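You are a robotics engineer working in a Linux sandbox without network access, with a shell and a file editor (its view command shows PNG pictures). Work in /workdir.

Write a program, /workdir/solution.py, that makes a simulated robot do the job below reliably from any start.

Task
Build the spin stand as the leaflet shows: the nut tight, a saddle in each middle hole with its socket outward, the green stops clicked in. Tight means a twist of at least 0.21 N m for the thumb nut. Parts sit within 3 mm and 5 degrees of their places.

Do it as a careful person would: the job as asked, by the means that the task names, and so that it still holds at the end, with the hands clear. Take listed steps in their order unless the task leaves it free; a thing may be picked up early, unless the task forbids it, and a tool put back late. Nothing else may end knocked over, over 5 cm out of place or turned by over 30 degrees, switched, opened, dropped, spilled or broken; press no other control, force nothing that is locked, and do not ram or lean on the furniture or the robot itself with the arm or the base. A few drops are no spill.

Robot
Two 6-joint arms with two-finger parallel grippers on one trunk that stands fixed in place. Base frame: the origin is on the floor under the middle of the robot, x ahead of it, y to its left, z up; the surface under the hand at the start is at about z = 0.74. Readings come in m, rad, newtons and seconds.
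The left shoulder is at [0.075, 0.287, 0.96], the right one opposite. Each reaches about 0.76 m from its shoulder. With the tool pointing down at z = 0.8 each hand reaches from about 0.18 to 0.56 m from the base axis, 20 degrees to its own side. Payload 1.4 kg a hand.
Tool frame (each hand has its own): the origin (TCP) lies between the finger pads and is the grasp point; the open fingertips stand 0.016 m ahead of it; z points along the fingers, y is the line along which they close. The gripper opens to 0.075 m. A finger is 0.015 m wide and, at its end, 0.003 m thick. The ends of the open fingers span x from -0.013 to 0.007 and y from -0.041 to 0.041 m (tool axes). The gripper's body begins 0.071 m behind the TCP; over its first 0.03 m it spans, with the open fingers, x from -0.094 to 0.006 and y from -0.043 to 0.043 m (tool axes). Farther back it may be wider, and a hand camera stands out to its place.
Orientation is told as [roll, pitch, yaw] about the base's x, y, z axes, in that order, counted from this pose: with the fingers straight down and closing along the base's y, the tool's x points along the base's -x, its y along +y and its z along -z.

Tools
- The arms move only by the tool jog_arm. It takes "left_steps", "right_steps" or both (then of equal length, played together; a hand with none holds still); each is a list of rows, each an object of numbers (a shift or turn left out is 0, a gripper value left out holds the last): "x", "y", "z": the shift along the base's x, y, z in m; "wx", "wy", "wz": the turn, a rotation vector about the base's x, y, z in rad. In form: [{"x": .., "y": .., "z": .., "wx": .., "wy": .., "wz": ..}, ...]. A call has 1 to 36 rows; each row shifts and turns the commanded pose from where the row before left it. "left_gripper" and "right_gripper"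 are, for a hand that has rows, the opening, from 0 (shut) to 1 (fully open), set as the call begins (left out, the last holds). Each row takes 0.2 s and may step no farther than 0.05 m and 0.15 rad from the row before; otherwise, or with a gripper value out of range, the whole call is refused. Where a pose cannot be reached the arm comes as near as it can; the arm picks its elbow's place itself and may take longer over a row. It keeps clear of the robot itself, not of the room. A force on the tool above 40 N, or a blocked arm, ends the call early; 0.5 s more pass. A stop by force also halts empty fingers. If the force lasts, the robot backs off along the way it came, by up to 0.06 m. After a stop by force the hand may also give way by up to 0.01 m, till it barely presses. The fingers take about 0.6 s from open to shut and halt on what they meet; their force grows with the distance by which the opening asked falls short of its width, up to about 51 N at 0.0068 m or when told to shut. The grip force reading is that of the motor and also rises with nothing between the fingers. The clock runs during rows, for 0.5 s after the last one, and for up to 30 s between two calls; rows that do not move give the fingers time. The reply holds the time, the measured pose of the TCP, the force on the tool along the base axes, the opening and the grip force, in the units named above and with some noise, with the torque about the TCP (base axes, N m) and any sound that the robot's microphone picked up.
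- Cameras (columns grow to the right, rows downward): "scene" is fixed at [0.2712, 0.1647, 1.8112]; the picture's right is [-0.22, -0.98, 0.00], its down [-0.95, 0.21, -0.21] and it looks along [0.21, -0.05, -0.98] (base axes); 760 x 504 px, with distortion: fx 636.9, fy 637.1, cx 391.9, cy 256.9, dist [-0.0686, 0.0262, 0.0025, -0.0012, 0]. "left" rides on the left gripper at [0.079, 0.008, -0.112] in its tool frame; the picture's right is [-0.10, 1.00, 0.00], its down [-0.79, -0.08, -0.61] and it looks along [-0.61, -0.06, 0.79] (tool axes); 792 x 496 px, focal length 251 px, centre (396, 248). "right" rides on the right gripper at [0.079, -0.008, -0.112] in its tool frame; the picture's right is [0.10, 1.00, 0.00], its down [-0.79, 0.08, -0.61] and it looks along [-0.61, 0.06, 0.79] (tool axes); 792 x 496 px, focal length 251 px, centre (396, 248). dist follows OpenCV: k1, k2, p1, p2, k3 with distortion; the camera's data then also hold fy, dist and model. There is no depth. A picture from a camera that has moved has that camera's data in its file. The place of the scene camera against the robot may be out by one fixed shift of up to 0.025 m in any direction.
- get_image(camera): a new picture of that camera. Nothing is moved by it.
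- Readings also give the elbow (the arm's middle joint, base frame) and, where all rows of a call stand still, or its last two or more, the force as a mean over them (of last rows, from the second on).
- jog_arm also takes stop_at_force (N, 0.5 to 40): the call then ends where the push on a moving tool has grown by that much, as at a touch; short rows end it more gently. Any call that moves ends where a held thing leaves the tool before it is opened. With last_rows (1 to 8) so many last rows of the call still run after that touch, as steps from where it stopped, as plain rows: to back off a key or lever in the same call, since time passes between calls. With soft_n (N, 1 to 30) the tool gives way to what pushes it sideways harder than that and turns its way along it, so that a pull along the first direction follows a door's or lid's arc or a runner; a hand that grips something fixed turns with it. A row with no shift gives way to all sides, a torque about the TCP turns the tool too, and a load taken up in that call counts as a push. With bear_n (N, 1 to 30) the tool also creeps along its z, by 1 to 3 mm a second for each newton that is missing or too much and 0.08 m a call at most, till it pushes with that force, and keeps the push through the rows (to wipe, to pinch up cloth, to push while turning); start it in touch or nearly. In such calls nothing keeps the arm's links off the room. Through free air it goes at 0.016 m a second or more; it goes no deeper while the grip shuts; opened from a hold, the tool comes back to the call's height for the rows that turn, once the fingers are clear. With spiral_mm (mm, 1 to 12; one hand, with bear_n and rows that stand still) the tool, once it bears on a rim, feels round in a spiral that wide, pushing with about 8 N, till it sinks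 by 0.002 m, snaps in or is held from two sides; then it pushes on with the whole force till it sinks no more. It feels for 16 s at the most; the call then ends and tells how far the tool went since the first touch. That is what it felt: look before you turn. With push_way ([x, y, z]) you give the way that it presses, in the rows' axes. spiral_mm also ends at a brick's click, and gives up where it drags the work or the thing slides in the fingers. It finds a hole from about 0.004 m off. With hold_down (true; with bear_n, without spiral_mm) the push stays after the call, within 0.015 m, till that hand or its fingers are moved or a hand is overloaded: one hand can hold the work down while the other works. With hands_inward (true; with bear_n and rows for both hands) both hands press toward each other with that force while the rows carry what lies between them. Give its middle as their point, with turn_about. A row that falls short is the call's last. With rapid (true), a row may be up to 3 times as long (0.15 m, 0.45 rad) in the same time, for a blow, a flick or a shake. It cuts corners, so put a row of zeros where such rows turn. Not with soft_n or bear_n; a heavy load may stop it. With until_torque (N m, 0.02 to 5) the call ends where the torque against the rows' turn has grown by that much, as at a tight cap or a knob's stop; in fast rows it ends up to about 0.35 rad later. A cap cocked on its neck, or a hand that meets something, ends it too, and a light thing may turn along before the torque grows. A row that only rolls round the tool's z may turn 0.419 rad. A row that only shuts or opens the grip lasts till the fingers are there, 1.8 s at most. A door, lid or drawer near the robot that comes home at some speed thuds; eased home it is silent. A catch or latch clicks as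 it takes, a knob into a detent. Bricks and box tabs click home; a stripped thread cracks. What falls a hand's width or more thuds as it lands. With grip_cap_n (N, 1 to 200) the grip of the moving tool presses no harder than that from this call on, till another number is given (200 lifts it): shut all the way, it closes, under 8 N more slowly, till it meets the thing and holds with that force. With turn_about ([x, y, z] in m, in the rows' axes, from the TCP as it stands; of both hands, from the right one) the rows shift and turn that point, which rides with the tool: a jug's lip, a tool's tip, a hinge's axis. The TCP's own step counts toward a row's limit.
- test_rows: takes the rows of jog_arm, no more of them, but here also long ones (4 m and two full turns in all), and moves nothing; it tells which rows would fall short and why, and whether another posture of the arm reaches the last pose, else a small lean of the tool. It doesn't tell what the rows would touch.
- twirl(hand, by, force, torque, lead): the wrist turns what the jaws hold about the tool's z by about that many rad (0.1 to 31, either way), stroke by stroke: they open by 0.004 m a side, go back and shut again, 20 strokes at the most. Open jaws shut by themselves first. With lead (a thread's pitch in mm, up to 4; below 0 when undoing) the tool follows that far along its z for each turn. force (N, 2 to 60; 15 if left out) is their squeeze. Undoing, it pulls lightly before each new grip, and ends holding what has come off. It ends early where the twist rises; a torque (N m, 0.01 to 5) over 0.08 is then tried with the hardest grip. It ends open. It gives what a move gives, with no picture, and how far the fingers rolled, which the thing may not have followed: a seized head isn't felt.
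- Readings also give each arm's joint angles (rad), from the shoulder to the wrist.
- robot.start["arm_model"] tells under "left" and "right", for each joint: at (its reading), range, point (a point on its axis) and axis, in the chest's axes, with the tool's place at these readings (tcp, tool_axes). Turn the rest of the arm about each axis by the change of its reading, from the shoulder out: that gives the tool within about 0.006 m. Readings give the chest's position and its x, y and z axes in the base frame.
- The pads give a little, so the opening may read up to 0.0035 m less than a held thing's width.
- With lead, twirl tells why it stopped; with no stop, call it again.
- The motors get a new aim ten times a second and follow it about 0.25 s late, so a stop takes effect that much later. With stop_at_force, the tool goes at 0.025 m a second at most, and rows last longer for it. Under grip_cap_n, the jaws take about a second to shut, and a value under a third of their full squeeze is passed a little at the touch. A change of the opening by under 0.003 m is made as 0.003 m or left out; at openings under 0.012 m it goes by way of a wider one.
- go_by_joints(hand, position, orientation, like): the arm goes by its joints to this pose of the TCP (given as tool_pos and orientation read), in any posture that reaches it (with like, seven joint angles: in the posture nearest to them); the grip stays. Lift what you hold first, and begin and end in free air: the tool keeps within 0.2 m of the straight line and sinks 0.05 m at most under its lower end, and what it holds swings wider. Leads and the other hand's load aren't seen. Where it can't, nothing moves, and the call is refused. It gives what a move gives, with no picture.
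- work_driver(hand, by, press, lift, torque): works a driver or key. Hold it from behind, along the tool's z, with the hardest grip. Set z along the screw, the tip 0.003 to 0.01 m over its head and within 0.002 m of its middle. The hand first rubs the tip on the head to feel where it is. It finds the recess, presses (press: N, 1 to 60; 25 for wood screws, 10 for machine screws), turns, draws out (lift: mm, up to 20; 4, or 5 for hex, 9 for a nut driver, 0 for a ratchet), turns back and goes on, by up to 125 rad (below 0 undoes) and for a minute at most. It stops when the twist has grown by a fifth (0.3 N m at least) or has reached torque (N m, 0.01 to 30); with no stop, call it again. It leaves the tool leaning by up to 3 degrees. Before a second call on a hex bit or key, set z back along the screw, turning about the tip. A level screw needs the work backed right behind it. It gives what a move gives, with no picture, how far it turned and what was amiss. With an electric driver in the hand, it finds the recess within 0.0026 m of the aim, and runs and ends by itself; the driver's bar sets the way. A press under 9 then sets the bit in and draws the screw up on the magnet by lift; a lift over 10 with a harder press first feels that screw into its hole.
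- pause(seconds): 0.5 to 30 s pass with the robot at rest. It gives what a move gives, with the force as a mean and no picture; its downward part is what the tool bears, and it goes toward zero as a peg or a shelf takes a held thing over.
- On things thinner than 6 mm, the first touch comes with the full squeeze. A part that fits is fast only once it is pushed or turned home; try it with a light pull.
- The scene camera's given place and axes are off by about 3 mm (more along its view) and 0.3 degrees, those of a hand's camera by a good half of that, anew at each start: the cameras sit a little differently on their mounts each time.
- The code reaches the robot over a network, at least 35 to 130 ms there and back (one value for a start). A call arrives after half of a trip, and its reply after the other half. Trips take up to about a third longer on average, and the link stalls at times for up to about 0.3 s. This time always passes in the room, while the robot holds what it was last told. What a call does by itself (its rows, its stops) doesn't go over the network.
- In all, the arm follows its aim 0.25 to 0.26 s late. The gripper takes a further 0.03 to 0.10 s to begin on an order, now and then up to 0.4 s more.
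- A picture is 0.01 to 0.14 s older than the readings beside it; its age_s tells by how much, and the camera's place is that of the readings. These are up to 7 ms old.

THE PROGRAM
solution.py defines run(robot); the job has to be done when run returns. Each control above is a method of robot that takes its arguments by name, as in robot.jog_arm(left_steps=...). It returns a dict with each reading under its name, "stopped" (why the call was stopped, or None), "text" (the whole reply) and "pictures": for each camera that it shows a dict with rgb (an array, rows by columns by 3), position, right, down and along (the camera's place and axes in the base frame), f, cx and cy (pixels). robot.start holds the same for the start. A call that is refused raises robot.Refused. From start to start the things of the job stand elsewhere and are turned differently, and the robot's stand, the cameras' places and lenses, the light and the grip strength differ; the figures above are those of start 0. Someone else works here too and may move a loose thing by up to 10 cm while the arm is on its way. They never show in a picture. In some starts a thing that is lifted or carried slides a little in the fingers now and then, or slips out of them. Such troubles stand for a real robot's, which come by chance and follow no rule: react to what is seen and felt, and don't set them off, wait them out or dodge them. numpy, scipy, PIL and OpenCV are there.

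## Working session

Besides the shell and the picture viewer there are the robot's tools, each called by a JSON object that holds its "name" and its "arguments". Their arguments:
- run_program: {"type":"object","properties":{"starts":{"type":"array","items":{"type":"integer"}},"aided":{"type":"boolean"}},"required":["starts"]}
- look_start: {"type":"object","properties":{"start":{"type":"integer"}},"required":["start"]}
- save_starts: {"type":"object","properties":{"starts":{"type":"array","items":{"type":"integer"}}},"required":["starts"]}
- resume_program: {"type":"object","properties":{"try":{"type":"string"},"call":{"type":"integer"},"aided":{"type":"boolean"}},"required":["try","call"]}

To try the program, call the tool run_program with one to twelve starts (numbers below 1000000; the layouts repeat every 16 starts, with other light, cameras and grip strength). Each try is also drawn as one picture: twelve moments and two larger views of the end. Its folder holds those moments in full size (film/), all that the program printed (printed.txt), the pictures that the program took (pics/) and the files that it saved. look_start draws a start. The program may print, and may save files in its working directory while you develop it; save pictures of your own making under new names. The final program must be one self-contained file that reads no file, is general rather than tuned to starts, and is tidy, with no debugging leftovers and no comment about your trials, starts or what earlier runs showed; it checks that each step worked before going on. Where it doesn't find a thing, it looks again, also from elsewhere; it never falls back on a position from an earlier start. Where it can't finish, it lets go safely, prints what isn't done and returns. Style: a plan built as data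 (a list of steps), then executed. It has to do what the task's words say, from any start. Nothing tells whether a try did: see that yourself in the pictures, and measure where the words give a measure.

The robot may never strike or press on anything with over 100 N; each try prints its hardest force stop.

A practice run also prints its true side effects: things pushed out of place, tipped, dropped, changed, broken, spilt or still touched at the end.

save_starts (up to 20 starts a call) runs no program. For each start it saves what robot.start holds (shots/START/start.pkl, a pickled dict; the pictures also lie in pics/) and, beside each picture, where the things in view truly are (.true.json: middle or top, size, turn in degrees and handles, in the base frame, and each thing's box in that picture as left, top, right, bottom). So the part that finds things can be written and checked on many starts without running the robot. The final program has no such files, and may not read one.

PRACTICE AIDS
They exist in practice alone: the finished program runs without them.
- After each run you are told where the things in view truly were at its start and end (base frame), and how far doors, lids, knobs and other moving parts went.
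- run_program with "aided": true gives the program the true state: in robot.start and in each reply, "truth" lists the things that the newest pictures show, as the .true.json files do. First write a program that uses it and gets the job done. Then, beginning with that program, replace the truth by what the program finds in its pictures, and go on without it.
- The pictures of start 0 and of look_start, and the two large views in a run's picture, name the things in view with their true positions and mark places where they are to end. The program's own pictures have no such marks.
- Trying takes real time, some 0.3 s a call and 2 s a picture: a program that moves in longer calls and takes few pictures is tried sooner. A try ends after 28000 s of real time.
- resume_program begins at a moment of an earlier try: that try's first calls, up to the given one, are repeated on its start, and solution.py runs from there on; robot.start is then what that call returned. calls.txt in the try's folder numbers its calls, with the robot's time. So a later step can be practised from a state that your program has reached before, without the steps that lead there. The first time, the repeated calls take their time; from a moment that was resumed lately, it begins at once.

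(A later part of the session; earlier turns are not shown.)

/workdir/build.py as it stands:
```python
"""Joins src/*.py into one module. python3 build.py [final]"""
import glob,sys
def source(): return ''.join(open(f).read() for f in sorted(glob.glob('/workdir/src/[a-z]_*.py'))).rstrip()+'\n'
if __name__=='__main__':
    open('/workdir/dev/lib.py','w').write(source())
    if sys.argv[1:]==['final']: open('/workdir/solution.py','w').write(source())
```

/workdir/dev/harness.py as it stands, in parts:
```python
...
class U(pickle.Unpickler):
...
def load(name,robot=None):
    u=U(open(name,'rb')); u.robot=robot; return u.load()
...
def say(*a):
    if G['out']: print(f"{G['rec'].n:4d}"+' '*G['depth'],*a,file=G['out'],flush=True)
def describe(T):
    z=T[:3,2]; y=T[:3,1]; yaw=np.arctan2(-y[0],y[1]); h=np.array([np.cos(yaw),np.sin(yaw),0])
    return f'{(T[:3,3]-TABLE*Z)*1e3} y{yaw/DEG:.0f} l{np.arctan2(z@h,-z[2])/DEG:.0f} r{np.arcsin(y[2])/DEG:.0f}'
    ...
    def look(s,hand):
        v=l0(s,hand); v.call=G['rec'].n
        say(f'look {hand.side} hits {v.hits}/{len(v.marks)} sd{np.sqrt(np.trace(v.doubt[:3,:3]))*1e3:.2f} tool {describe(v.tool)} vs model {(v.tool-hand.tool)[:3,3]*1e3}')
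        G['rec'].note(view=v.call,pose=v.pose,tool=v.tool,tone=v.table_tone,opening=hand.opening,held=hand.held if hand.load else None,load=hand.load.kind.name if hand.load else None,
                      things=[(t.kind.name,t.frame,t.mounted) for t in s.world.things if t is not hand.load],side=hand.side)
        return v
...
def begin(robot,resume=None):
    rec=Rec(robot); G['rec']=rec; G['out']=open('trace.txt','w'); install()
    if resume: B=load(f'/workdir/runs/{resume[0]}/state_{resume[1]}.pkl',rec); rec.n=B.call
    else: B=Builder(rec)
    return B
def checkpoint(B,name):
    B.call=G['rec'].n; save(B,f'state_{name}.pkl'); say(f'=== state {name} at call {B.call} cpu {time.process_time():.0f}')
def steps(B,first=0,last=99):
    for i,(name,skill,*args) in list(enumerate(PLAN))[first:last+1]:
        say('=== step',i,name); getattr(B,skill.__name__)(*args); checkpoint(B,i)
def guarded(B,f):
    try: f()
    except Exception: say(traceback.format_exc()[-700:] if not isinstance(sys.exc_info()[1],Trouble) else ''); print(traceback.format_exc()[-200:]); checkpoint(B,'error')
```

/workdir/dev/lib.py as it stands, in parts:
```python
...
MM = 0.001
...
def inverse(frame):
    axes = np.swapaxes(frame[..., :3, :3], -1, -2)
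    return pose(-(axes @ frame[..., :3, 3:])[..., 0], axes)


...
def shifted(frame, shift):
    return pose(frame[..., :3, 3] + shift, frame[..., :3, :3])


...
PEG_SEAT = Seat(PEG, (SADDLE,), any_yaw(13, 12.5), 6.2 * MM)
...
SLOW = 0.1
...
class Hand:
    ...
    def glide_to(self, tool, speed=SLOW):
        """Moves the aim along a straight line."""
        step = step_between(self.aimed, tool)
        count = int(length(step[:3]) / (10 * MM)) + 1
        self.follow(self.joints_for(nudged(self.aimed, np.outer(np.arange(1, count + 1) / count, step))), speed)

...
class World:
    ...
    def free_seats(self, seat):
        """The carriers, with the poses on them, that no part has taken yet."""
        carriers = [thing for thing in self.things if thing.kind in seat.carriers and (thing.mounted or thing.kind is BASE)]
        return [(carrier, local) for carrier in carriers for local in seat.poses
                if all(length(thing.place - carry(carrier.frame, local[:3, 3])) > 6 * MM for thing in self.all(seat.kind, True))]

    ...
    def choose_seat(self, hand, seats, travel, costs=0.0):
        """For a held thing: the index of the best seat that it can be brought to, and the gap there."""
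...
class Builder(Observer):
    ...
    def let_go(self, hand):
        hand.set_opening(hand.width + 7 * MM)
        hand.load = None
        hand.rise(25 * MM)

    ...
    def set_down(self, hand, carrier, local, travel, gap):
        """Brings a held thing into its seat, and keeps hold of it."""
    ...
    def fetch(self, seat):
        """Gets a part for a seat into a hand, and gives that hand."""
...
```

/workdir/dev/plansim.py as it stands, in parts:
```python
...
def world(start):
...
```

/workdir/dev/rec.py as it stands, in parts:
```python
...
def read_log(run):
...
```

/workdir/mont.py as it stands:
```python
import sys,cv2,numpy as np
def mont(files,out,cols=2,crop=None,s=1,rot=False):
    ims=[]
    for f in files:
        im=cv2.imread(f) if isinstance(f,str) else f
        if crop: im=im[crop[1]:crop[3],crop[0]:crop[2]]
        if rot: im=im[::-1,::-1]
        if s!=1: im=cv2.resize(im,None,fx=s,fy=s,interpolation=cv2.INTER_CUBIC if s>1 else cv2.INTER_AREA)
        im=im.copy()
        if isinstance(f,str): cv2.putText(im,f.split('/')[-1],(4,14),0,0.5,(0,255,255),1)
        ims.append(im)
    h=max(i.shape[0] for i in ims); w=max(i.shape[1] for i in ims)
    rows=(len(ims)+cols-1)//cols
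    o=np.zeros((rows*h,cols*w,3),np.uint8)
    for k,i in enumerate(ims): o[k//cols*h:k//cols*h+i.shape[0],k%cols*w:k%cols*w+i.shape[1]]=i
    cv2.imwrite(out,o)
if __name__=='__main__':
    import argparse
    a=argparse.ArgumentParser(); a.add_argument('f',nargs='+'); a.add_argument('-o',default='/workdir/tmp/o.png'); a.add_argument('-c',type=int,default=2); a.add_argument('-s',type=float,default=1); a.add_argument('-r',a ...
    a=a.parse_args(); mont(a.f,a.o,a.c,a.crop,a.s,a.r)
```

```bash
cd /workdir; cat dev/harness.py dev/plansim.py dev/ov.py dev/tr.sh dev/ed.py; cat solution.py | head -50
```

```text
"""Development only: runs lib with tracing, checkpoints and resuming."""
import os,sys; sys.path.insert(0,'/workdir/dev')
from rec import *
import lib,traceback,functools,io,json
from lib import *
np.set_printoptions(precision=1,suppress=True,linewidth=200,floatmode='fixed')
KINDS={k.name:k for k in (BASE,JIG,LEAFLET)+PARTS}
class P(pickle.Pickler):
    def persistent_id(s,o):
        if isinstance(o,Kind): return ('k',o.name)
        if isinstance(o,Rec): return ('r',)
class U(pickle.Unpickler):
    robot=None
    def persistent_load(s,p): return KINDS[p[1]] if p[0]=='k' else s.robot
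def save(B,name):
    for h in B.hands: h.reply=strip(h.reply)
    with open(name,'wb') as f: P(f).dump(B)
def load(name,robot=None):
    u=U(open(name,'rb')); u.robot=robot; return u.load()
G={'depth':0,'rec':None,'out':None,'pics':0}
def say(*a):
    if G['out']: print(f"{G['rec'].n:4d}"+' '*G['depth'],*a,file=G['out'],flush=True)
def describe(T):
    z=T[:3,2]; y=T[:3,1]; yaw=np.arctan2(-y[0],y[1]); h=np.array([np.cos(yaw),np.sin(yaw),0])
    return f'{(T[:3,3]-TABLE*Z)*1e3} y{yaw/DEG:.0f} l{np.arctan2(z@h,-z[2])/DEG:.0f} r{np.arcsin(y[2])/DEG:.0f}'
def st(s): return f'{s[:3]*1e3}mm {s[3:]/DEG}deg'
def brief(a):
    if isinstance(a,Hand): return a.side
    if isinstance(a,Thing): return f'{a.kind.name}@{((a.place-TABLE*Z)*1e3).round().astype(int)}'
    if isinstance(a,Seat): return a.kind.name
    if isinstance(a,Move): return f'[{a.hand.side} {brief(a.thing)} {describe(a.tool)} open{a.opening*1e3:.0f} turn{a.turn/DEG:.0f} c{a.cost:.1f}]' if a.hand else '[none]'
    if isinstance(a,np.ndarray): return describe(a) if a.shape==(4,4) else st(a) if a.shape==(6,) else str(a*1e3) if a.shape==(3,) else f'arr{a.shape}'
    if isinstance(a,(float,np.floating)): return f'{a:.4g}'
    if isinstance(a,(bool,np.bool_,int,str)): return str(a)
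    return '.'
def trace(cls,name,result=True):
    f=getattr(cls,name)
    @functools.wraps(f)
    def g(s,*a,**k):
        say(name,*[brief(x) for x in a]); G['depth']+=1
        try:
            r=f(s,*a,**k)
            if result and r is not None: say('->',brief(r))
            return r
        except Trouble as e: say('TROUBLE',e); raise
        finally: G['depth']-=1
    setattr(cls,name,g)
def install():
    names={id(k.shape):k.name for k in KINDS.values()}
    f0=lib.fit_shape
    def fit(views,shape,frame,doubt,others=()):
        r=f0(views,shape,frame,doubt,others)
        if len(views)==1 and hasattr(views[0],'call') and id(shape) in names and not G.get('quiet'):
            who=sys._getframe(1).f_code.co_name
            say(f'  fit {who} {names[id(shape)]} q{r.quality:.2f} n{r.points} d{st(step_between(frame,r.frame))}')
            G['rec'].note(kind=names[id(shape)],call=views[0].call,start=frame,frame=r.frame,quality=r.quality,who=who,doubt=doubt)
        return r
    lib.fit_shape=fit
    l0=Observer.look
    def look(s,hand):
        v=l0(s,hand); v.call=G['rec'].n
        say(f'look {hand.side} hits {v.hits}/{len(v.marks)} sd{np.sqrt(np.trace(v.doubt[:3,:3]))*1e3:.2f} tool {describe(v.tool)} vs model {(v.tool-hand.tool)[:3,3]*1e3}')
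        G['rec'].note(view=v.call,pose=v.pose,tool=v.tool,tone=v.table_tone,opening=hand.opening,held=hand.held if hand.load else None,load=hand.load.kind.name if hand.load else None,
                      things=[(t.kind.name,t.frame,t.mounted) for t in s.world.things if t is not hand.load],side=hand.side)
        return v
    Observer.look=look
    p0=Hand.play
    def play(s,aims,opening=None,**k):
        try: return p0(s,aims,opening,**k)
        finally:
            say(f'  {sys._getframe(2).f_code.co_name}.{sys._getframe(1).f_code.co_name} {s.side[0]} rows{len(aims)} trail{(s.tool-s.aimed)[:3,3]*1e3} F{s.force} Tz{s.reply[s.side+"_torque"][2]:.2f} open{s.opening*1e3:.1f}',
                *[f'{k}={v}' for k,v in s.reply.items() if k in('stopped','sound') and v],*[l for l in s.reply['text'].split('\n') if 'sound' in l or 'hear' in l])
    Hand.play=play
    for cls in (Observer,Builder):
        for n,f in list(vars(cls).items()):
            if callable(f) and not n.startswith('_') and n not in QUIET: trace(cls,n)
    for n in ('plan',): trace(World,n)
QUIET=('look','in_front','fit_held','refit_held','refit_carrier','refit_lying','park','scene','add_things')
def begin(robot,resume=None):
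    rec=Rec(robot); G['rec']=rec; G['out']=open('trace.txt','w'); install()
    if resume: B=load(f'/workdir/runs/{resume[0]}/state_{resume[1]}.pkl',rec); rec.n=B.call
    else: B=Builder(rec)
    return B
def checkpoint(B,name):
    B.call=G['rec'].n; save(B,f'state_{name}.pkl'); say(f'=== state {name} at call {B.call} cpu {time.process_time():.0f}')
def steps(B,first=0,last=99):
    for i,(name,skill,*args) in list(enumerate(PLAN))[first:last+1]:
        say('=== step',i,name); getattr(B,skill.__name__)(*args); checkpoint(B,i)
def guarded(B,f):
    try: f()
    except Exception: say(traceback.format_exc()[-700:] if not isinstance(sys.exc_info()[1],Trouble) else ''); print(traceback.format_exc()[-200:]); checkpoint(B,'error')
from tools import *
class FakeHand(Hand):
    def __init__(s,side,eye):
        s.side=side; s.outward=1 if side=='left' else -1; s.errors=ArmErrors(side,eye); s.load=s.held=s.width=None; s.busy=False; s.opening=0.075
        s.aim=s.joints=s.errors.joints(pose((0.2,0.5*s.outward,0.98),tool_axes(0.6*s.outward)))
KN={'yellow saddle':SADDLE,'green stop peg':PEG,**{k.name:k for k in PARTS}}
def world(start):
    st=pickle.load(open(f'/workdir/shots/{start%16}/start.pkl','rb'))
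    H=[FakeHand(h,inverse(read_tool(st,h))@View(st['pictures'][h]).told) for h in ('left','right')]
    W=World(H); T=truth(start)
    disc=[t for t in T if t['name']=='clamp disc'][0]['centre']
    b=np.array([disc[0]-0.095, disc[1]+0.195,TABLE])
    W.things=[Thing(BASE,pose(b)),Thing(JIG,pose(b)),Thing(LEAFLET,pose(b+(0.25,0,0)))]
    for t in T:
        k=KN[t['name']]; F=flat_pose((0,0,0),t['yaw']*DEG)
        if k is PEG: F=F@k.poses[0]
        if k in (SILVER_ARM,BLACK_ARM): F=F@pose(axes=turn(Y*0))
        F[:3,3]+=np.array(t['centre'])-carry(F,k.shape.middle); W.things.append(Thing(k,F))
    return W
def describe(T):
    z=T[:3,2]; head=T[:3,0]; y=T[:3,1]; yaw=np.arctan2(-y[0],y[1]); h=np.array([np.cos(yaw),np.sin(yaw),0])
    return f'y{yaw/DEG:.0f} l{np.arctan2(z@h,-z[2])/DEG:.0f} r{np.arcsin(y[2])/DEG:.0f}'
SEATS=[LOWER_RING_SEAT,CAGE_SEAT,UPPER_RING_SEAT,HUB_SEAT,SILVER_SEAT,BLACK_SEAT,DISC_SEAT,NUT_SEAT]+[SADDLE_SEAT]*4+[PEG_SEAT]*4
if __name__=='__main__':
  for start in map(int,sys.argv[1:]):
    W=world(start); out=[]; T0=time.process_time()
    for seat in SEATS:
        for attempt in range(8):
            try: m=W.next_move(seat)
            except Trouble: m=None; break
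            h,t=m.hand,m.thing
            if m.turn:
                out.append(f'T{m.turn/DEG:.0f}'+('' if next(W.rotor_grips(W.hands,m.turn),None) else '!!')); W.turn_rotor(m.turn)
            elif m.spots:
                spots,costs=m.spots; h.load,h.held,h.width=t,m.held,m.width
                i,gap=W.choose_seat(h,spots,10*MM,costs); h.load=None; old=t.middle; t.frame=spots[i]; t.detours+=3
                out.append(f'ASIDE {t.kind.name.split()[0]} {old[:2].round(2)}>{t.middle[:2].round(2)} {h.side[0]} c{m.cost:.1f} [{describe(m.tool)}]')
            else: break
        frames=np.array([c.frame@p for c,p in W.free_seats(seat)])
        if m is None or m.turn or m.spots:
            t=W.all(seat.kind,False)[0]; out.append(f'{seat.kind.name}: NONE {t.place.round(3)}'); t.frame=frames[0]; t.mounted=True; continue
        h.load,h.held,h.width=t,m.held,m.width
        i,gap=W.choose_seat(h,frames,seat.travel); h.load=None; t.frame=frames[i]; t.mounted=True
        if m.cost>4.5: out.append(f'{seat.kind.name.split()[0]} {h.side[0]} c{m.cost:.1f} [{describe(m.tool)}]->[{describe(frames[i]@inverse(m.held))}]'+(f' gap{gap*1e3:.1f}' if gap else ''))
        if seat is NUT_SEAT:
            a,b,c=W.plan_screwing(); out.append(f'screw{len(c)*4}')
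    print(start,W.axis[:2].round(2),f'{time.process_time()-T0:.0f}s',' | '.join(out),flush=True)
"""ov.py run call[:nth] ... : overlays of the fits made in those pictures"""
from tools import *
from rec import *
import argparse
KINDS={k.name:k for k in (BASE,JIG,LEAFLET)+PARTS}
def views(run):
    L=read_log(run); V={}; F={}
    for e in L:
        if e[1]=='get_image': V[e[0]]=e
    N={e[2]['view']:e[2] for e in L if e[1]=='note' and 'view' in e[2]}
    for e in L:
        if e[1]=='note' and 'kind' in e[2]: F.setdefault(e[2]['call'],[]).append(e[2])
    return V,N,F
def getview(run,V,N,c):
    n=N[c]; v=View(picture(run,V[c]),n['side']); v.pose=n['pose']; v.tool=n['tool']; v.table_tone=n['tone']; v.gripper=gripper_shape(n['opening']); return v
if __name__=='__main__':
    a=argparse.ArgumentParser(); a.add_argument('run'); a.add_argument('calls',nargs='+'); a.add_argument('-c',type=int,default=3); a.add_argument('-s',type=int,default=380); a.add_argument('-p',type=int,default=14); a.add_argument('-n',action='store_true'); a=a.parse_args()
    V,N,F=views(a.run); ims=[]
    for c in a.calls:
        c,*k=c.split(':'); c=int(c); v=getview(a.run,V,N,c)
        if k==['f']: im=cv2.resize(v.rgb[::-1,::-1,::-1],None,fx=a.s/792,fy=a.s/792,interpolation=cv2.INTER_AREA)
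        elif k==['c']: im=cv2.resize((255*(v.rgb[::-1,::-1,::-1][90:330,276:516]/255.)**0.7).astype(np.uint8),(a.s,a.s),interpolation=cv2.INTER_CUBIC)
        else:
            f=F[c][int(k[0]) if k else -1]; S=KINDS[f['kind']].shape
            im=overlay(v,[(S,f['frame'])],size=a.s,pad=a.p,others=[(v.gripper,v.tool)] if not a.n else [(Shape([box(None,(-1,1),(-50,50),(-50,50))]),v.pose@pose((0,0,.01),turn(Y*np.pi/2)))],gam=0.7)
        im=np.ascontiguousarray(im); cv2.putText(im,str(c),(3,14),0,0.5,(0,255,255),1); ims.append(im)
    mont(ims,'/workdir/tmp/o.png',a.c)
#!/bin/bash
# tr.sh RUN : the outline of a trace
grep -A1 "height_over" /dev/null; awk '/=== state/{next} /=== step|TROUBLE|take \[|turn_rotor|lay_aside|feel_down|stopped=|sound|check_seated .*q0|lower|Error|recover|take.set_opening/{print substr($0,1,150)} /height_over/{h=1} h&&/ -> /{print "       height",$NF; h=0}' /workdir/runs/$1/trace.txt
def sub(f,a,b,n=1):
    f='/workdir/src/'+f if '/' not in f else f
    s=open(f).read(); assert a in s,(f,a); open(f,'w').write(s.replace(a,b,n))
def between(f,a,b,new):
    f='/workdir/src/'+f if '/' not in f else f
    s=open(f).read(); i=s.index(a); j=s.index(b,i+1) if b else len(s); open(f,'w').write(s[:i]+new+s[j:])
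import sys; sys.path.insert(0,'/workdir/dev')
from harness import *
np.set_printoptions(precision=3)
def run(robot):
    side='right'; T0=read_tool(robot.start,side); q0=solve_joints(side,T0)
    print(q0,robot.start['right_joint angles'])
    def test(name,a,b,n=30):
        Q=np.linspace(a,b,n); P=forward(side,np.vstack([np.linspace(q0,a,4),Q[1:]]))
        rows=[dict(zip(ROW_KEYS,map(float,s))) for s in step_between(P[:-1],P[1:])]
        r=robot.test_rows(right_steps=rows); t=r['text']
        import re
        m=re.search(r'row (\d+)',t); print(name,t[:260].replace('\n',' | '),Q[max(int(m.group(1))-3,0)] if m else '')
    test('elbow',[0,1.0,-0.8,-0.6,0,0],[0,1.25,-1.32,-0.6,0,0])
    test('elbow2',[0.5,1.1,-0.8,-0.9,0.3,1],[0.5,1.4,-1.32,-0.7,0.3,1])
    test('j4',[0,0.6,-0.2,-0.25,0,0],[0,0.6,-0.2,0.04,0,0])
    test('j4low',[0,0.9,-0.2,-1.2,0,0],[0,0.9,-0.2,-2.4,0,0])
    test('j5',[0,0.7,-0.2,-0.5,0.6,0],[0,0.7,-0.2,-0.5,1.55,0])
    test('j6',[0,0.7,-0.2,-0.5,0,1.2],[0,0.7,-0.2,-0.5,0,2.2])
    test('j6-',[0,0.7,-0.2,-0.5,0,-1.2],[0,0.7,-0.2,-0.5,0,-2.2])
    test('j1',[0.6,0.7,-0.2,-0.5,0,0],[1.8,0.7,-0.2,-0.5,0,0])
    test('near',[0.5,0.4,0.3,-0.7,0,0],[0.5,0.1,1.0,-1.1,0,0])
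```

```bash
cd /workdir; python3 build.py; cat > solution.py <<'EOF'
import sys; sys.path.insert(0,'/workdir/dev')
from harness import *
def run(robot):
    B=begin(robot,("020_start11",11))
    def f():
        steps(B,12,13)
        seat=PEG_SEAT
        hand=B.fetch(seat); checkpoint(B,'peg_held')
        thing,free=hand.load,B.world.free_seats(seat)
        index,gap=B.world.choose_seat(hand,np.array([c.frame@l for c,l in free]),seat.travel)
        carrier,local=free[index]
        say('gap',gap,describe(carrier.frame@local@inverse(hand.held)))
        B.set_down(hand,carrier,local,seat.travel,gap); checkpoint(B,'peg_in')
    guarded(B,f)
EOF
cat dev/rec.py dev/tools.py; ls start0/pics; cat start0/pics/000_scene.json | head -30
```

```text
"""Development only: logs every call and its reply (pictures are saved by the tool itself)."""
import os; os.environ['OMP_NUM_THREADS']='1'; os.environ['OPENBLAS_NUM_THREADS']='1'
import pickle,time,copy
def strip(r):
    r=dict(r)
    if r.get('pictures'): r['pictures']={k:{a:b for a,b in c.items() if a!='rgb'} for k,c in r['pictures'].items()}
    return r
class Rec:
    def __init__(s,robot):
        s.r=robot; s.start=robot.start; s.Refused=robot.Refused; s.n=0; s.f=open('log.pkl','wb'); s.put('start',{},robot.start)
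    def put(s,*a): pickle.dump((s.n,a[0],a[1],strip(a[2])),s.f); s.f.flush()
    def note(s,**kw): s.put('note',kw,{})
    def __getattr__(s,n):
        if n.startswith('_'): raise AttributeError(n)
        def f(**kw):
            s.n+=1; r=getattr(s.r,n)(**kw); s.put(n,kw,r); return r
        return f
    def __reduce__(s): return (type(None),())
def read_log(run):
    import glob
    out=[]; f=open(f'/workdir/runs/{run}/log.pkl','rb')
    while True:
        try: out.append(pickle.load(f))
        except (EOFError,pickle.UnpicklingError): break
    files=sorted(glob.glob(f'/workdir/runs/{run}/pics/*.png'),key=lambda p:int(os.path.basename(p).split('_')[0]))
    for cam in ('scene','left','right'):
        F=[p for p in files if p.endswith(cam+'.png')]; C=[e[3]['pictures'][cam] for e in out if cam in (e[3].get('pictures') or {})]
        for p,c in zip(F[len(F)-len(C):],C): c['file']=p
    return out
def picture(run,entry,cam=None):
    import cv2
    n,name,kw,r=entry; cam=cam or kw['camera']; c=dict(r['pictures'][cam]); c['rgb']=cv2.imread(c['file'])[...,::-1].copy(); return c
import os; os.environ['OMP_NUM_THREADS']='1'; os.environ['OPENBLAS_NUM_THREADS']='1'
import sys,time,pickle,json; sys.path.insert(0,'/workdir/dev'); sys.path.insert(0,'/workdir')
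from lib import *
from mont import mont
np.set_printoptions(precision=4,suppress=True,linewidth=200)
def overlay(view,items,zoom=4,pad=12,others=(),found=False,size=None,gam=0.8):
    """items: (shape,frame). Returns an upright zoomed crop with the outlines."""
    L=[Outline(view,s,f,[o for o in items if o[0] is not s]+list(others),1.5) for s,f in items]
    P=np.vstack([view.pixels(carry(f,s.corners)) for s,f in items])
    lo=np.clip(P.min(0)-pad,0,view.size-8).astype(int); hi=np.clip(P.max(0)+pad,lo+8,view.size).astype(int)
    if size: zoom=size/max(hi-lo)
    im=(255*(view.rgb[lo[1]:hi[1],lo[0]:hi[0],::-1]/255.)**gam).astype(np.uint8)
    im=cv2.resize(im,None,fx=zoom,fy=zoom,interpolation=cv2.INTER_CUBIC)
    for l in L:
        for p,r in zip(l.pixels,l.rim):
            q=((p-lo+0.5)*zoom-0.5).round().astype(int)
            if 0<=q[0]<im.shape[1] and 0<=q[1]<im.shape[0]: im[q[1]:q[1]+1+(zoom>5),q[0]:q[0]+1+(zoom>5)]=(255,0,255) if r else (255,255,0)
    return im[::-1,::-1].copy() if view.side else im
def load004(run):
    log=pickle.load(open(f'/workdir/runs/{run}/log.pkl','rb')); st=log[0][2]
    err={h:ArmErrors(h,inverse(read_tool(st,h))@View(st['pictures'][h]).told) for h in ['left','right']}
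    V=[View(r['pictures'][kw['camera']],None if kw['camera']=='scene' else kw['camera']) for n,kw,r in log if n=='get_image']
    M=SpeckleMap(V[0])
    for v in V[1:]: M.place(v,err[v.side])
    V=[V[0]]+[v for v in V[1:] if v.side and v.hits]
    M.refine(V,err)
    return V,M,err
def truth(start): return json.load(open(f'/workdir/shots/{start%16}/pics/000_scene.true.json'))['things']
000_left.json
000_left.png
000_right.json
000_right.png
000_scene.json
000_scene.png
{"position": [0.2712, 0.1647, 1.8112], "right": [-0.2156, -0.9765, 0.0], "down": [-0.9544, 0.2108, -0.2113], "along": [0.2063, -0.0456, -0.9774], "f": 636.9, "cx": 391.9, "cy": 256.9, "fy": 637.1, "dist": [-0.0686, 0.0262, 0.0025, -0.0012, 0], "model": "radial", "age_s": 0.115}
```

{"name": "resume_program", "arguments": {"try": "020_start11", "call": 420}}

```text
start 11: the program ran to its end; ended at 995 s after 99 calls; force stops 0; side effects: cs stop3 is still touched; picture: runs/022_start11/film.png
truly, at the start (base frame, m): bearing ring middle [0.483, -0.165, 0.76], turned -90.0 degrees; ball cage middle [0.553, -0.165, 0.761], turned -90.0 degrees; bearing ring middle [0.483, -0.235, 0.76], turned -90.0 degrees; red hub middle [0.432, 0.327, 0.778], turned 113.0 degrees; silver arm middle [0.622, 0.156, 0.757], turned 95.0 degrees; black arm middle [0.628, -0.208, 0.757], turned -90.0 degrees; clamp disc middle [0.553, -0.235, 0.76], turned -90.0 degrees; yellow saddle middle [0.33, 0.071, 0.749], turned -88.0 degrees; yellow saddle middle [0.438, 0.232, 0.749], turned -50.0 degrees; yellow saddle middle [0.484, 0.108, 0.749], turned 61.0 degrees; yellow saddle middle [0.518, 0.242, 0.749], turned 13.0 degrees; thumb nut middle [0.423, 0.097, 0.746], turned -69.0 degrees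; green stop peg middle [0.395, -0.221, 0.748], turned -10.0 degrees; green stop peg middle [0.399, -0.149, 0.748], turned -77.0 degrees; green stop peg middle [0.569, -0.095, 0.748], turned 105.0 degrees; green stop peg middle [0.485, -0.409, 0.748], turned 57.0 degrees
truly, at the end (base frame, m): bearing ring middle [0.458, -0.04, 0.782], turned 81.0 degrees; ball cage middle [0.458, -0.04, 0.777], turned 78.0 degrees; bearing ring middle [0.458, -0.04, 0.772], turned -58.0 degrees; red hub middle [0.458, -0.04, 0.823], turned 129.0 degrees; silver arm middle [0.458, -0.041, 0.839], turned -143.0 degrees; black arm middle [0.458, -0.04, 0.839], turned -50.0 degrees; clamp disc middle [0.458, -0.041, 0.846], turned 54.0 degrees; yellow saddle middle [0.537, 0.02, 0.847], turned 37.0 degrees; yellow saddle middle [0.378, -0.1, 0.842], turned -143.0 degrees; yellow saddle middle [0.393, 0.035, 0.845], turned 130.0 degrees; yellow saddle middle [0.523, -0.116, 0.844], turned -50.0 degrees; thumb nut middle [0.458, -0.041, 0.854], turned 79.0 degrees; green stop peg middle [0.395, -0.221, 0.748], turned -10.0 degrees; green stop peg middle [0.399, -0.149, 0.748], turned -77.0 degrees; green stop peg middle [0.569, -0.095, 0.748], turned 105.0 degrees; green stop peg middle [0.369, -0.109, 0.863], turned -87.0 degrees
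```

```bash
cd /workdir; dev/tr.sh 022_start11; tail -75 runs/022_start11/trace.txt | cut -c1-200
```

```text
 420 === step 12 saddle 3
 420   take [right saddle@[336  68   1] [334.3  70.7  20.7] y92 l-12 r-8 open44 turn0 c1.8]
 431      take.set_opening r rows1 trail[1.6 1.5 2.4] F[-2.9 -4.9  2.8] Tz0.04 open32.0
 441   lower right [ 428.0 -130.0  131.1] y68 l-13 r-2 0.0105
       height 0.002894
 447     fit check_seated saddle q0.79 n137 d[ 0.4 -0.3  2.2]mm [ 2.0  0.0 -0.1]deg
 447 === step 13 saddle 4
 447   turn_rotor 2.618
 455      turn_rotor.set_opening r rows1 trail[-0.2  0.2  0.1] F[-1.0 -0.6  2.3] Tz0.03 open30.4
 457      turn_rotor.follow r rows52 trail[-1.1 -1.8 -0.8] F[-9.4 -4.3  1.1] Tz0.02 open30.4
 458      turn_rotor.set_opening r rows1 trail[-1.1 -1.7 -0.0] F[-1.0 -0.3 -0.2] Tz0.00 open33.6
 460   take [left saddle@[490 106   0] [489.4 106.1  20.6] y-118 l4 r0 open44 turn0 c0.2]
 471      take.set_opening l rows1 trail[ 1.0 -0.1 -0.4] F[-5.0  3.1  2.8] Tz0.02 open31.2
 485   lower left [401.3  33.9 127.9] y-50 l4 r0 0.0105
       height 0.001659
 491     fit check_seated saddle q0.90 n150 d[0.1 0.2 2.5]mm [-0.5 -0.4  0.0]deg
 491  take [right green stop@[ 503 -401    8] [ 488.4 -421.9   18.3] y57 l40 r-6 open28 turn0 c1.2]
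 502     take.set_opening r rows1 trail[-1.2 -0.2 -0.5] F[-2.4  1.2  2.6] Tz0.04 open14.4
 515  lower right [ 376.7 -118.4  144.6] y-67 l-51 r-0 0.0072
 518     lower.feel_down r rows2 trail[ 5.7 -3.8 -0.3] F[-2.2 -0.5  6.4] Tz0.04 open14.0
       height -0.00103
 491  take [right green stop@[ 503 -401    8] [ 488.4 -421.9   18.3] y57 l40 r-6 open28 turn0 c1.2]
 491   reach [right green stop@[ 503 -401    8] [ 488.4 -421.9   18.3] y57 l40 r-6 open28 turn0 c1.2]
 491    go right [ 488.4 -421.9   98.3] y57 l40 r-6 0.0278
 492       park.follow l rows17 trail[ 2.7 -0.6 -2.4] F[2.7 2.3 1.1] Tz0.07 open39.2
 493       go.follow r rows15 trail[-2.6 -0.7 -2.9] F[-4.1  2.6  0.9] Tz-0.06 open27.6
 493    align right . [1.0 0.0 9.5] 2
 494     look right hits 34/52 sd0.54 tool [ 485.6 -424.2   94.8] y56 l40 r-5 vs model [-0.1 -0.4 -0.0]
 494       fit <genexpr> green stop q0.74 n65 d[0.2 0.7 0.0]mm [-0.0  0.0  0.7]deg
 494       fit <genexpr> green stop q0.52 n83 d[0.6 0.5 0.0]mm [-0.0  0.0  0.7]deg
 495       align.sink_to r rows13 trail[4.9 2.9 2.5] F[-1.7 -0.3  2.4] Tz0.05 open27.6
 496     look right hits 23/37 sd0.43 tool [ 494.9 -416.6   37.6] y59 l42 r-7 vs model [0.0 0.4 0.0]
 496       fit <genexpr> green stop q0.95 n63 d[-0.2 -0.0  0.0]mm [-0.0  0.0 -0.2]deg
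 496       fit <genexpr> green stop q0.61 n95 d[-0.3  0.1  0.0]mm [-0.0  0.0 -0.3]deg
 497       align.sink_to r rows9 trail[ 0.6 -0.5  0.6] F[-3.8  1.8  1.6] Tz0.07 open27.6
 498     look right hits 25/37 sd0.40 tool [ 489.5 -421.5   32.4] y58 l40 r-6 vs model [ 0.0  0.0 -0.1]
 498       fit <genexpr> green stop q0.92 n59 d[ 0.1 -0.1  0.0]mm [ 0.0 -0.0 -0.1]deg
 498       fit <genexpr> green stop q0.60 n90 d[ 0.0 -0.2  0.0]mm [ 0.0 -0.0  0.0]deg
 499       align.sink_to r rows10 trail[-0.7  0.0  0.4] F[-1.3 -0.4  3.1] Tz0.06 open27.6
 500     look right hits 28/42 sd0.37 tool [ 488.5 -420.8   32.4] y57 l40 r-6 vs model [ 0.2  0.2 -0.1]
 500       fit <genexpr> green stop q0.90 n59 d[ 0.0 -0.2  0.0]mm [-0.0  0.0  0.1]deg
 500       fit <genexpr> green stop q0.60 n90 d[ 0.1 -0.2  0.0]mm [ 0.0 -0.0  0.1]deg
 500     -> [ 488.4 -421.9   32.1] y57 l40 r-6
 501      glide_to.follow r rows6 trail[-2.0  0.2 -0.2] F[-4.6  2.3  4.5] Tz0.06 open27.6
 502     take.set_opening r rows1 trail[-1.2 -0.2 -0.5] F[-2.4  1.2  2.6] Tz0.04 open14.4
 503   look right hits 23/34 sd0.37 tool [ 487.7 -422.1   18.0] y57 l40 r-6 vs model [ 0.0 -0.3 -0.0]
 504     glide_to.follow r rows4 trail[-0.1 -0.5 -4.4] F[ 0.6 -0.9 -3.6] Tz0.07 open14.4
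 504  -> right
 504 === state peg_held at call 504 cpu 9
 504 gap 0.0 [ 381.5 -123.7  133.0] y-64 l-50 r0
 504 set_down right saddle@[ 388 -106   94] [  13.0    0.0 -727.5] y70 l180 r0 0.0062 0
 504  go right [ 381.5 -123.7  154.2] y-64 l-50 r0 0.0144
 506     go.follow r rows38 trail[-0.1 -4.3 -4.3] F[-4.8  0.0  0.9] Tz0.10 open14.0
 506  align right . [-13.8   0.3  24.4] 3
 507   look right hits 40/45 sd0.46 tool [ 382.7 -128.1  149.0] y-64 l-50 r1 vs model [ 0.1 -0.1 -0.0]
 507     fit fit_held green stop q0.77 n41 d[ 0.5 -0.9 -2.3]mm [-1.3 -1.1  0.1]deg
 507     fit fit_held green stop q0.73 n42 d[ 0.5 -1.0 -0.5]mm [-0.0 -0.9  0.1]deg
 507     fit refit_carrier saddle q0.80 n66 d[-3.9  4.3 -0.1]mm [ 0.0 -0.0 -3.3]deg
 507     fit refit_carrier saddle q0.80 n66 d[-0.4 -0.2 -0.1]mm [ 0.0 -0.1 -0.0]deg
 508     align.sink_to r rows11 trail[-0.9  2.5  3.9] F[1.0 0.0 0.6] Tz0.02 open14.0
 509   look right hits 40/45 sd0.53 tool [ 374.4 -113.4  151.1] y-68 l-52 r-1 vs model [-0.3  0.5 -0.0]
 509     fit fit_held green stop q0.68 n41 d[ 0.3 -0.8 -2.1]mm [-0.9 -0.8  0.1]deg
 509     fit fit_held green stop q0.62 n43 d[ 0.3 -1.0 -0.5]mm [-0.0 -0.4  0.1]deg
 509     fit refit_carrier saddle q0.72 n61 d[-0.2 -0.7 -0.0]mm [-0.0 -0.0  0.5]deg
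 509     fit refit_carrier saddle q0.71 n62 d[-0.6 -0.0 -0.1]mm [ 0.0 -0.1 -0.0]deg
 510     align.sink_to r rows10 trail[-0.4  0.8  1.2] F[-2.9  0.1  1.3] Tz0.00 open14.4
 511   look right hits 36/43 sd0.52 tool [ 376.0 -116.7  146.1] y-67 l-51 r-0 vs model [-0.2  0.6  0.1]
 511     fit fit_held green stop q0.76 n42 d[ 0.3 -0.9 -2.1]mm [-1.1 -0.8  0.1]deg
 511     fit fit_held green stop q0.66 n43 d[ 0.4 -1.0 -0.4]mm [-0.1 -0.4  0.0]deg
 511     fit refit_carrier saddle q0.73 n65 d[-0.5 -0.1 -0.0]mm [ 0.0 -0.0  0.1]deg
 511     fit refit_carrier saddle q0.76 n63 d[-0.6  0.0 -0.0]mm [ 0.0 -0.1  0.0]deg
 512     align.sink_to r rows10 trail[ 0.7 -0.4  0.7] F[-2.0  0.6  1.2] Tz0.01 open14.4
 513   look right hits 38/44 sd0.51 tool [ 377.1 -118.2  145.3] y-67 l-51 r0 vs model [-0.1  0.5  0.1]
 513     fit fit_held green stop q0.81 n41 d[ 0.4 -1.1 -1.7]mm [-1.3 -0.9  0.1]deg
 513     fit fit_held green stop q0.67 n43 d[ 0.4 -1.1 -0.5]mm [-0.2 -0.6  0.1]deg
 513     fit refit_carrier saddle q0.76 n62 d[-0.7  0.2 -0.0]mm [-0.0 -0.1 -0.1]deg
 513     fit refit_carrier saddle q0.74 n62 d[-0.6  0.0 -0.0]mm [-0.0 -0.0 -0.0]deg
 514     align.sink_to r rows10 trail[0.0 0.5 0.3] F[-0.3  0.0  1.5] Tz-0.02 open14.0
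 515   look right hits 38/42 sd0.50 tool [ 376.9 -117.8  145.2] y-67 l-51 r-0 vs model [ 0.0  0.1 -0.0]
 515     fit fit_held green stop q0.78 n41 d[ 0.4 -0.8 -2.0]mm [-0.8 -1.0  0.1]deg
 515     fit fit_held green stop q0.74 n43 d[ 0.2 -0.9 -0.5]mm [-0.1 -0.4  0.1]deg
 515     fit refit_carrier saddle q0.76 n59 d[-0.6  0.1  0.0]mm [-0.0 -0.0 -0.1]deg
 515     fit refit_carrier saddle q0.83 n57 d[-0.6  0.1 -0.0]mm [-0.0 -0.0 -0.0]deg
 515   -> [ 376.7 -118.4  144.6] y-67 l-51 r-0
 515  lower right [ 376.7 -118.4  144.6] y-67 l-51 r-0 0.0072
 516     glide_to.follow r rows7 trail[-0.6  0.6  2.2] F[0.8 0.6 3.5] Tz0.05 open14.0
 517     glide_to.follow r rows3 trail[-0.8  1.1  3.9] F[-1.0 -0.9  5.3] Tz0.07 open14.0
 518     lower.feel_down r rows2 trail[ 5.7 -3.8 -0.3] F[-2.2 -0.5  6.4] Tz0.04 open14.0
 518  height_over right saddle@[ 384 -102   94] [  13.0    0.0 -727.5] y70 l180 r0
 519   look right hits 29/34 sd0.51 tool [ 380.4 -120.8  133.5] y-68 l-54 r-5 vs model [-0.8  0.6  0.4]
 519     fit fit_held green stop q0.75 n35 d[ 0.1 -0.9 -2.5]mm [-1.5 -0.9  0.2]deg
 519     fit fit_held green stop q0.60 n43 d[ 0.2 -0.9 -0.5]mm [-0.1 -0.3  0.1]deg
 519     fit refit_carrier saddle q0.81 n74 d[ 0.7 -1.9 -0.2]mm [ 0.1 -0.0  1.1]deg
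 519     fit refit_carrier saddle q0.82 n74 d[-0.4 -0.4 -0.2]mm [ 0.1 -0.1  0.0]deg
 519   -> -0.00103
 519 === state peg_in at call 519 cpu 10
```

View /workdir/runs/022_start11/film.png

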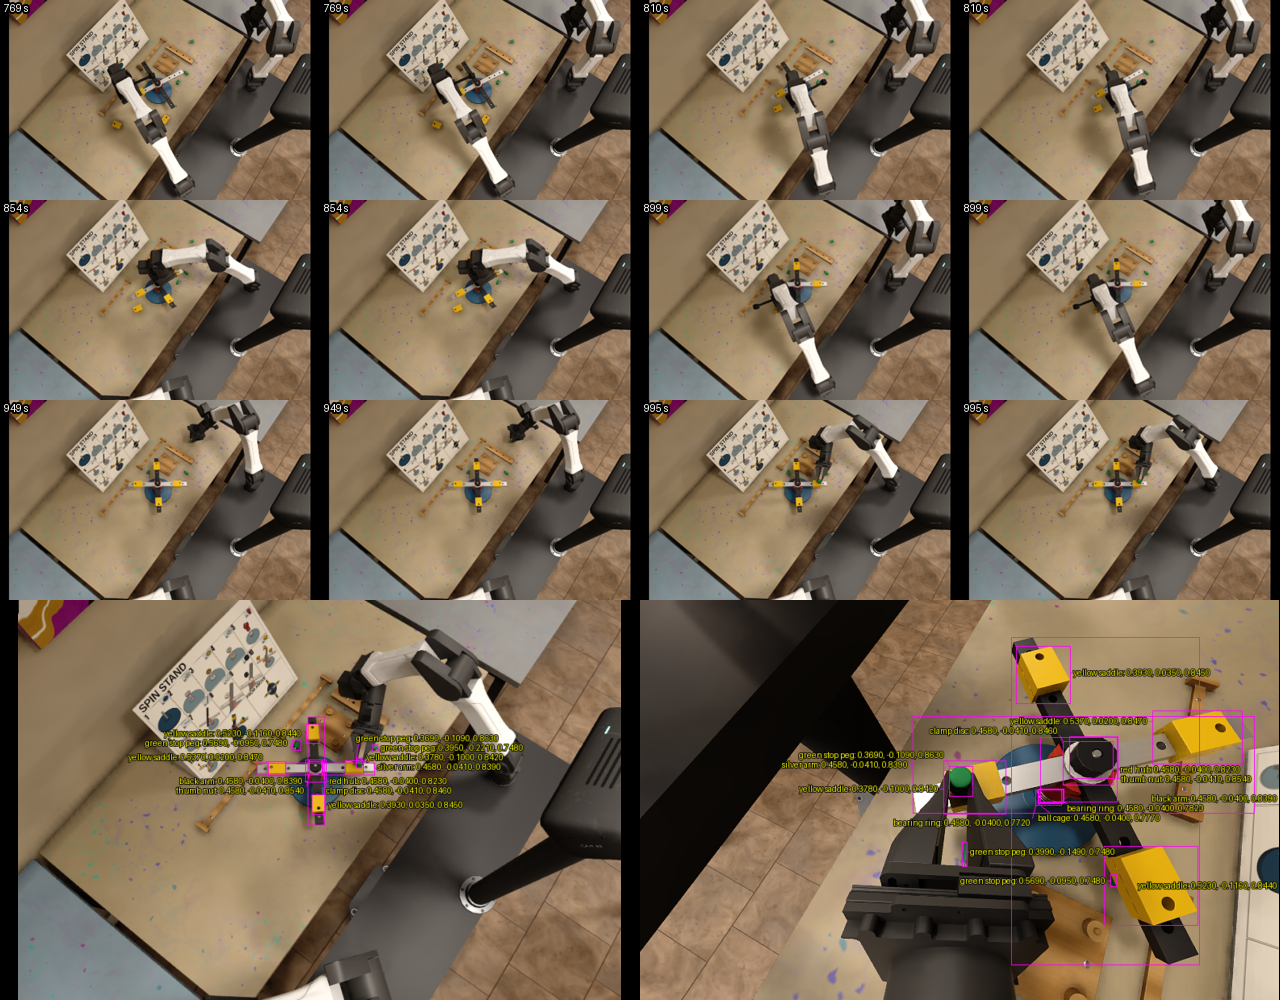

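```bash
cd /workdir/dev; python3 ov.py 022_start11 515:0 515:1 519:0 519:1 515:c 519:c -c 3 -s 400; python3 - <<'EOF'
import json
t=json.load(open('/workdir/shots/11/pics/000_scene.true.json'))
for x in t['things']:
    if 'peg' in x['name'] or 'saddle' in x['name'] or 'nut' in x['name']: print(x)
EOF
python3 - <<'EOF'
import sys; sys.path.insert(0,'/workdir/dev')
from rec import *
L=read_log('022_start11')
for e in L:
    if e[1]=='jog_arm' and e[0]>=516: print(e[0],e[3]['text'][:700]); print(list(e[3].keys()))
EOF
```

```text
{'name': 'yellow saddle', 'centre': [0.33, 0.071, 0.749], 'size': [0.044, 0.032, 0.019], 'yaw': -88.0, 'tilt': 0, 'foot_top_z': [0.74, 0.759]}
{'name': 'yellow saddle', 'centre': [0.438, 0.232, 0.749], 'size': [0.044, 0.032, 0.019], 'yaw': -50.0, 'tilt': 0, 'foot_top_z': [0.74, 0.759], 'box': [297, 321, 314, 345]}
{'name': 'yellow saddle', 'centre': [0.484, 0.108, 0.749], 'size': [0.044, 0.032, 0.019], 'yaw': 61.0, 'tilt': 0, 'foot_top_z': [0.74, 0.759], 'box': [312, 263, 336, 286]}
{'name': 'yellow saddle', 'centre': [0.518, 0.242, 0.749], 'size': [0.044, 0.032, 0.019], 'yaw': 13.0, 'tilt': 0, 'foot_top_z': [0.74, 0.759], 'box': [259, 304, 286, 326]}
{'name': 'thumb nut', 'centre': [0.423, 0.097, 0.746], 'size': [0.032, 0.032, 0.013], 'yaw': -69.0, 'tilt': 0, 'foot_top_z': [0.74, 0.753]}
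{'name': 'green stop peg', 'centre': [0.395, -0.221, 0.748], 'size': [0.016, 0.016, 0.03], 'yaw': -10.0, 'tilt': 90, 'foot_top_z': [0.74, 0.756], 'box': [441, 178, 453, 190]}
{'name': 'green stop peg', 'centre': [0.399, -0.149, 0.748], 'size': [0.016, 0.016, 0.03], 'yaw': -77.0, 'tilt': 90, 'foot_top_z': [0.74, 0.756], 'box': [421, 200, 431, 213]}
{'name': 'green stop peg', 'centre': [0.569, -0.095, 0.748], 'size': [0.016, 0.016, 0.03], 'yaw': 105.0, 'tilt': 90, 'foot_top_z': [0.74, 0.756], 'box': [348, 176, 356, 186]}
{'name': 'green stop peg', 'centre': [0.485, -0.409, 0.748], 'size': [0.016, 0.016, 0.03], 'yaw': 57.0, 'tilt': 90, 'foot_top_z': [0.74, 0.756]}
516 time: 976.5
left_tool_pos: [0.1902, 0.5095, 0.9766]
left_orientation: [0.073, -0.026, 0.574]
left_force: [0.2, 0.1, -0.4]
left_torque: [0.02, -0.03, 0.09]
left_opening: 0.0392
left_grasp_force: 0.1
left_joint angles: [-0.915, 0.012, 0.0, 1.826, 1.257, 1.632, -0.34]
left_elbow: [0.074, 0.318, 1.2241]
right_tool_pos: [0.3712, -0.1138, 0.8758]
right_orientation: [-0.145, 0.889, -1.325]
right_force: [0.8, 0.6, 3.5]
right_torque: [-0.02, -0.01, 0.05]
right_opening: 0.014
right_grasp_force: 57.4
right_joint angles: [0.11, 0.723, 0.0, 1.695, 1.101, 0.737, 1.197]
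right_elbow: [0.2529, -0.279, 1.158]
right joints allow a turn about the tool's z of: [0.698, -3.316]
chest position: [-0.0001, -0.0, 0.95
['stopped', 'text', 'time', 'left_tool_pos', 'left_orientation', 'left_force', 'left_torque', 'left_opening', 'left_grasp_force', 'left_joint angles', 'left_elbow', 'right_tool_pos', 'right_orientation', 'right_force', 'right_torque', 'right_opening', 'right_grasp_force', 'right_joint angles', 'right_elbow', "right joints allow a turn about the tool's z of", 'chest position', 'chest axes', 'pictures']
517 time: 977.6
left_tool_pos: [0.1902, 0.5095, 0.9766]
left_orientation: [0.073, -0.026, 0.574]
left_force: [0.5, 0.4, -0.5]
left_torque: [0.0, -0.03, 0.05]
left_opening: 0.0392
left_grasp_force: 0.2
left_joint angles: [-0.915, 0.012, 0.0, 1.826, 1.257, 1.632, -0.34]
left_elbow: [0.074, 0.318, 1.2241]
right_tool_pos: [0.371, -0.1133, 0.8753]
right_orientation: [-0.15, 0.892, -1.33]
right_force: [-1.0, -0.9, 5.3]
right_torque: [-0.05, 0.02, 0.07]
right_opening: 0.014
right_grasp_force: 58.2
right_joint angles: [0.112, 0.724, 0.0, 1.696, 1.1, 0.731, 1.199]
right_elbow: [0.254, -0.2781, 1.158]
right joints allow a turn about the tool's z of: [0.698, -3.316]
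chest position: [-0.0001, -0.0, 0.9598]

['stopped', 'text', 'time', 'left_tool_pos', 'left_orientation', 'left_force', 'left_torque', 'left_opening', 'left_grasp_force', 'left_joint angles', 'left_elbow', 'right_tool_pos', 'right_orientation', 'right_force', 'right_torque', 'right_opening', 'right_grasp_force', 'right_joint angles', 'right_elbow', "right joints allow a turn about the tool's z of", 'chest position', 'chest axes', 'pictures']
518 time: 994.5
left_tool_pos: [0.1901, 0.5095, 0.9767]
left_orientation: [0.073, -0.024, 0.574]
left_force: [0.1, 0.0, 0.8]
left_mean force: [0.36, 0.3, -0.08]
left_torque: [-0.02, -0.02, -0.01]
left_opening: 0.0392
left_grasp_force: 0.1
left_joint angles: [-0.915, 0.012, 0.0, 1.826, 1.257, 1.632, -0.34]
left_elbow: [0.074, 0.318, 1.2241]
right_tool_pos: [0.3777, -0.1181, 0.8712]
right_orientation: [-0.279, 0.92, -1.449]
right_force: [1.7, -1.4, 4.7]
right_mean force: [-2.16, -0.47, 6.4]
right_torque: [-0.01, 0.16, 0.04]
right_opening: 0.014
right_grasp_force: 58.4
right_joint angles: [0.091, 0.805, 0.0, 1.613, 1.199, 0.714, 1.18]
right_elbow: [0.2691, -0.2809, 1.143]
right joints allow a turn 
['stopped', 'text', 'time', 'left_tool_pos', 'left_orientation', 'left_force', 'left_mean force', 'left_torque', 'left_opening', 'left_grasp_force', 'left_joint angles', 'left_elbow', 'right_tool_pos', 'right_orientation', 'right_force', 'right_mean force', 'right_torque', 'right_opening', 'right_grasp_force', 'right_joint angles', 'right_elbow', "right joints allow a turn about the tool's z of", 'the right tool went since the first touch', 'chest position', 'chest axes', 'pictures']
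```

View /workdir/tmp/o.png

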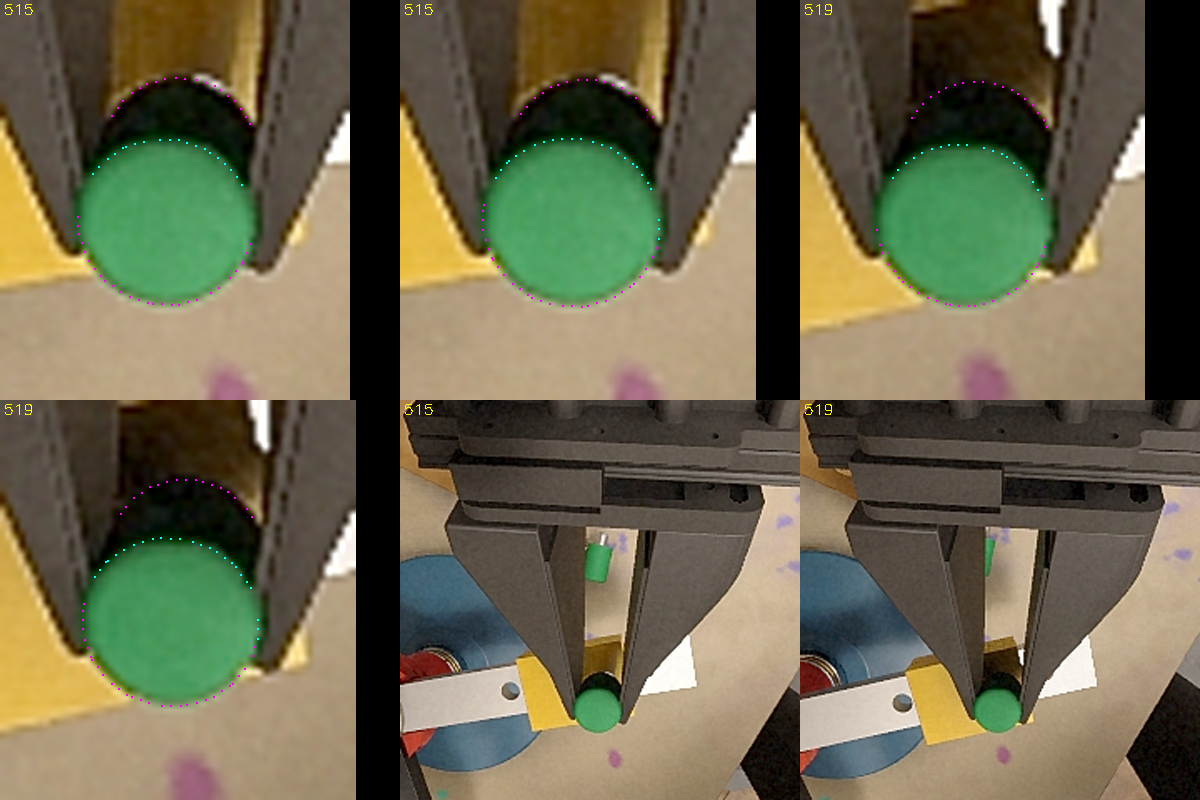

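```bash
cd /workdir; cat > solution.py <<'EOF'
import sys; sys.path.insert(0,'/workdir/dev')
from harness import *
def run(robot):
    B=begin(robot,("022_start11",'peg_in'))
    def f():
        hand=B.hands[1]
        base=set(hand.reply)
        for k in range(10):
            hand.glide_to(shifted(hand.aimed,-2*MM*Z),SLOW/2)
            say(describe(hand.tool),set(hand.reply)-base, hand.reply['text'].split('\n')[-1][:100])
            if hand.force[2]>30: break
        B.look(hand)
        hand.glide_to(hand.tool)
        say(describe(hand.tool))
        hand.load.mounted=True
        B.let_go(hand); B.look(hand)
    guarded(B,f)
EOF
```

```text
(no output)
```

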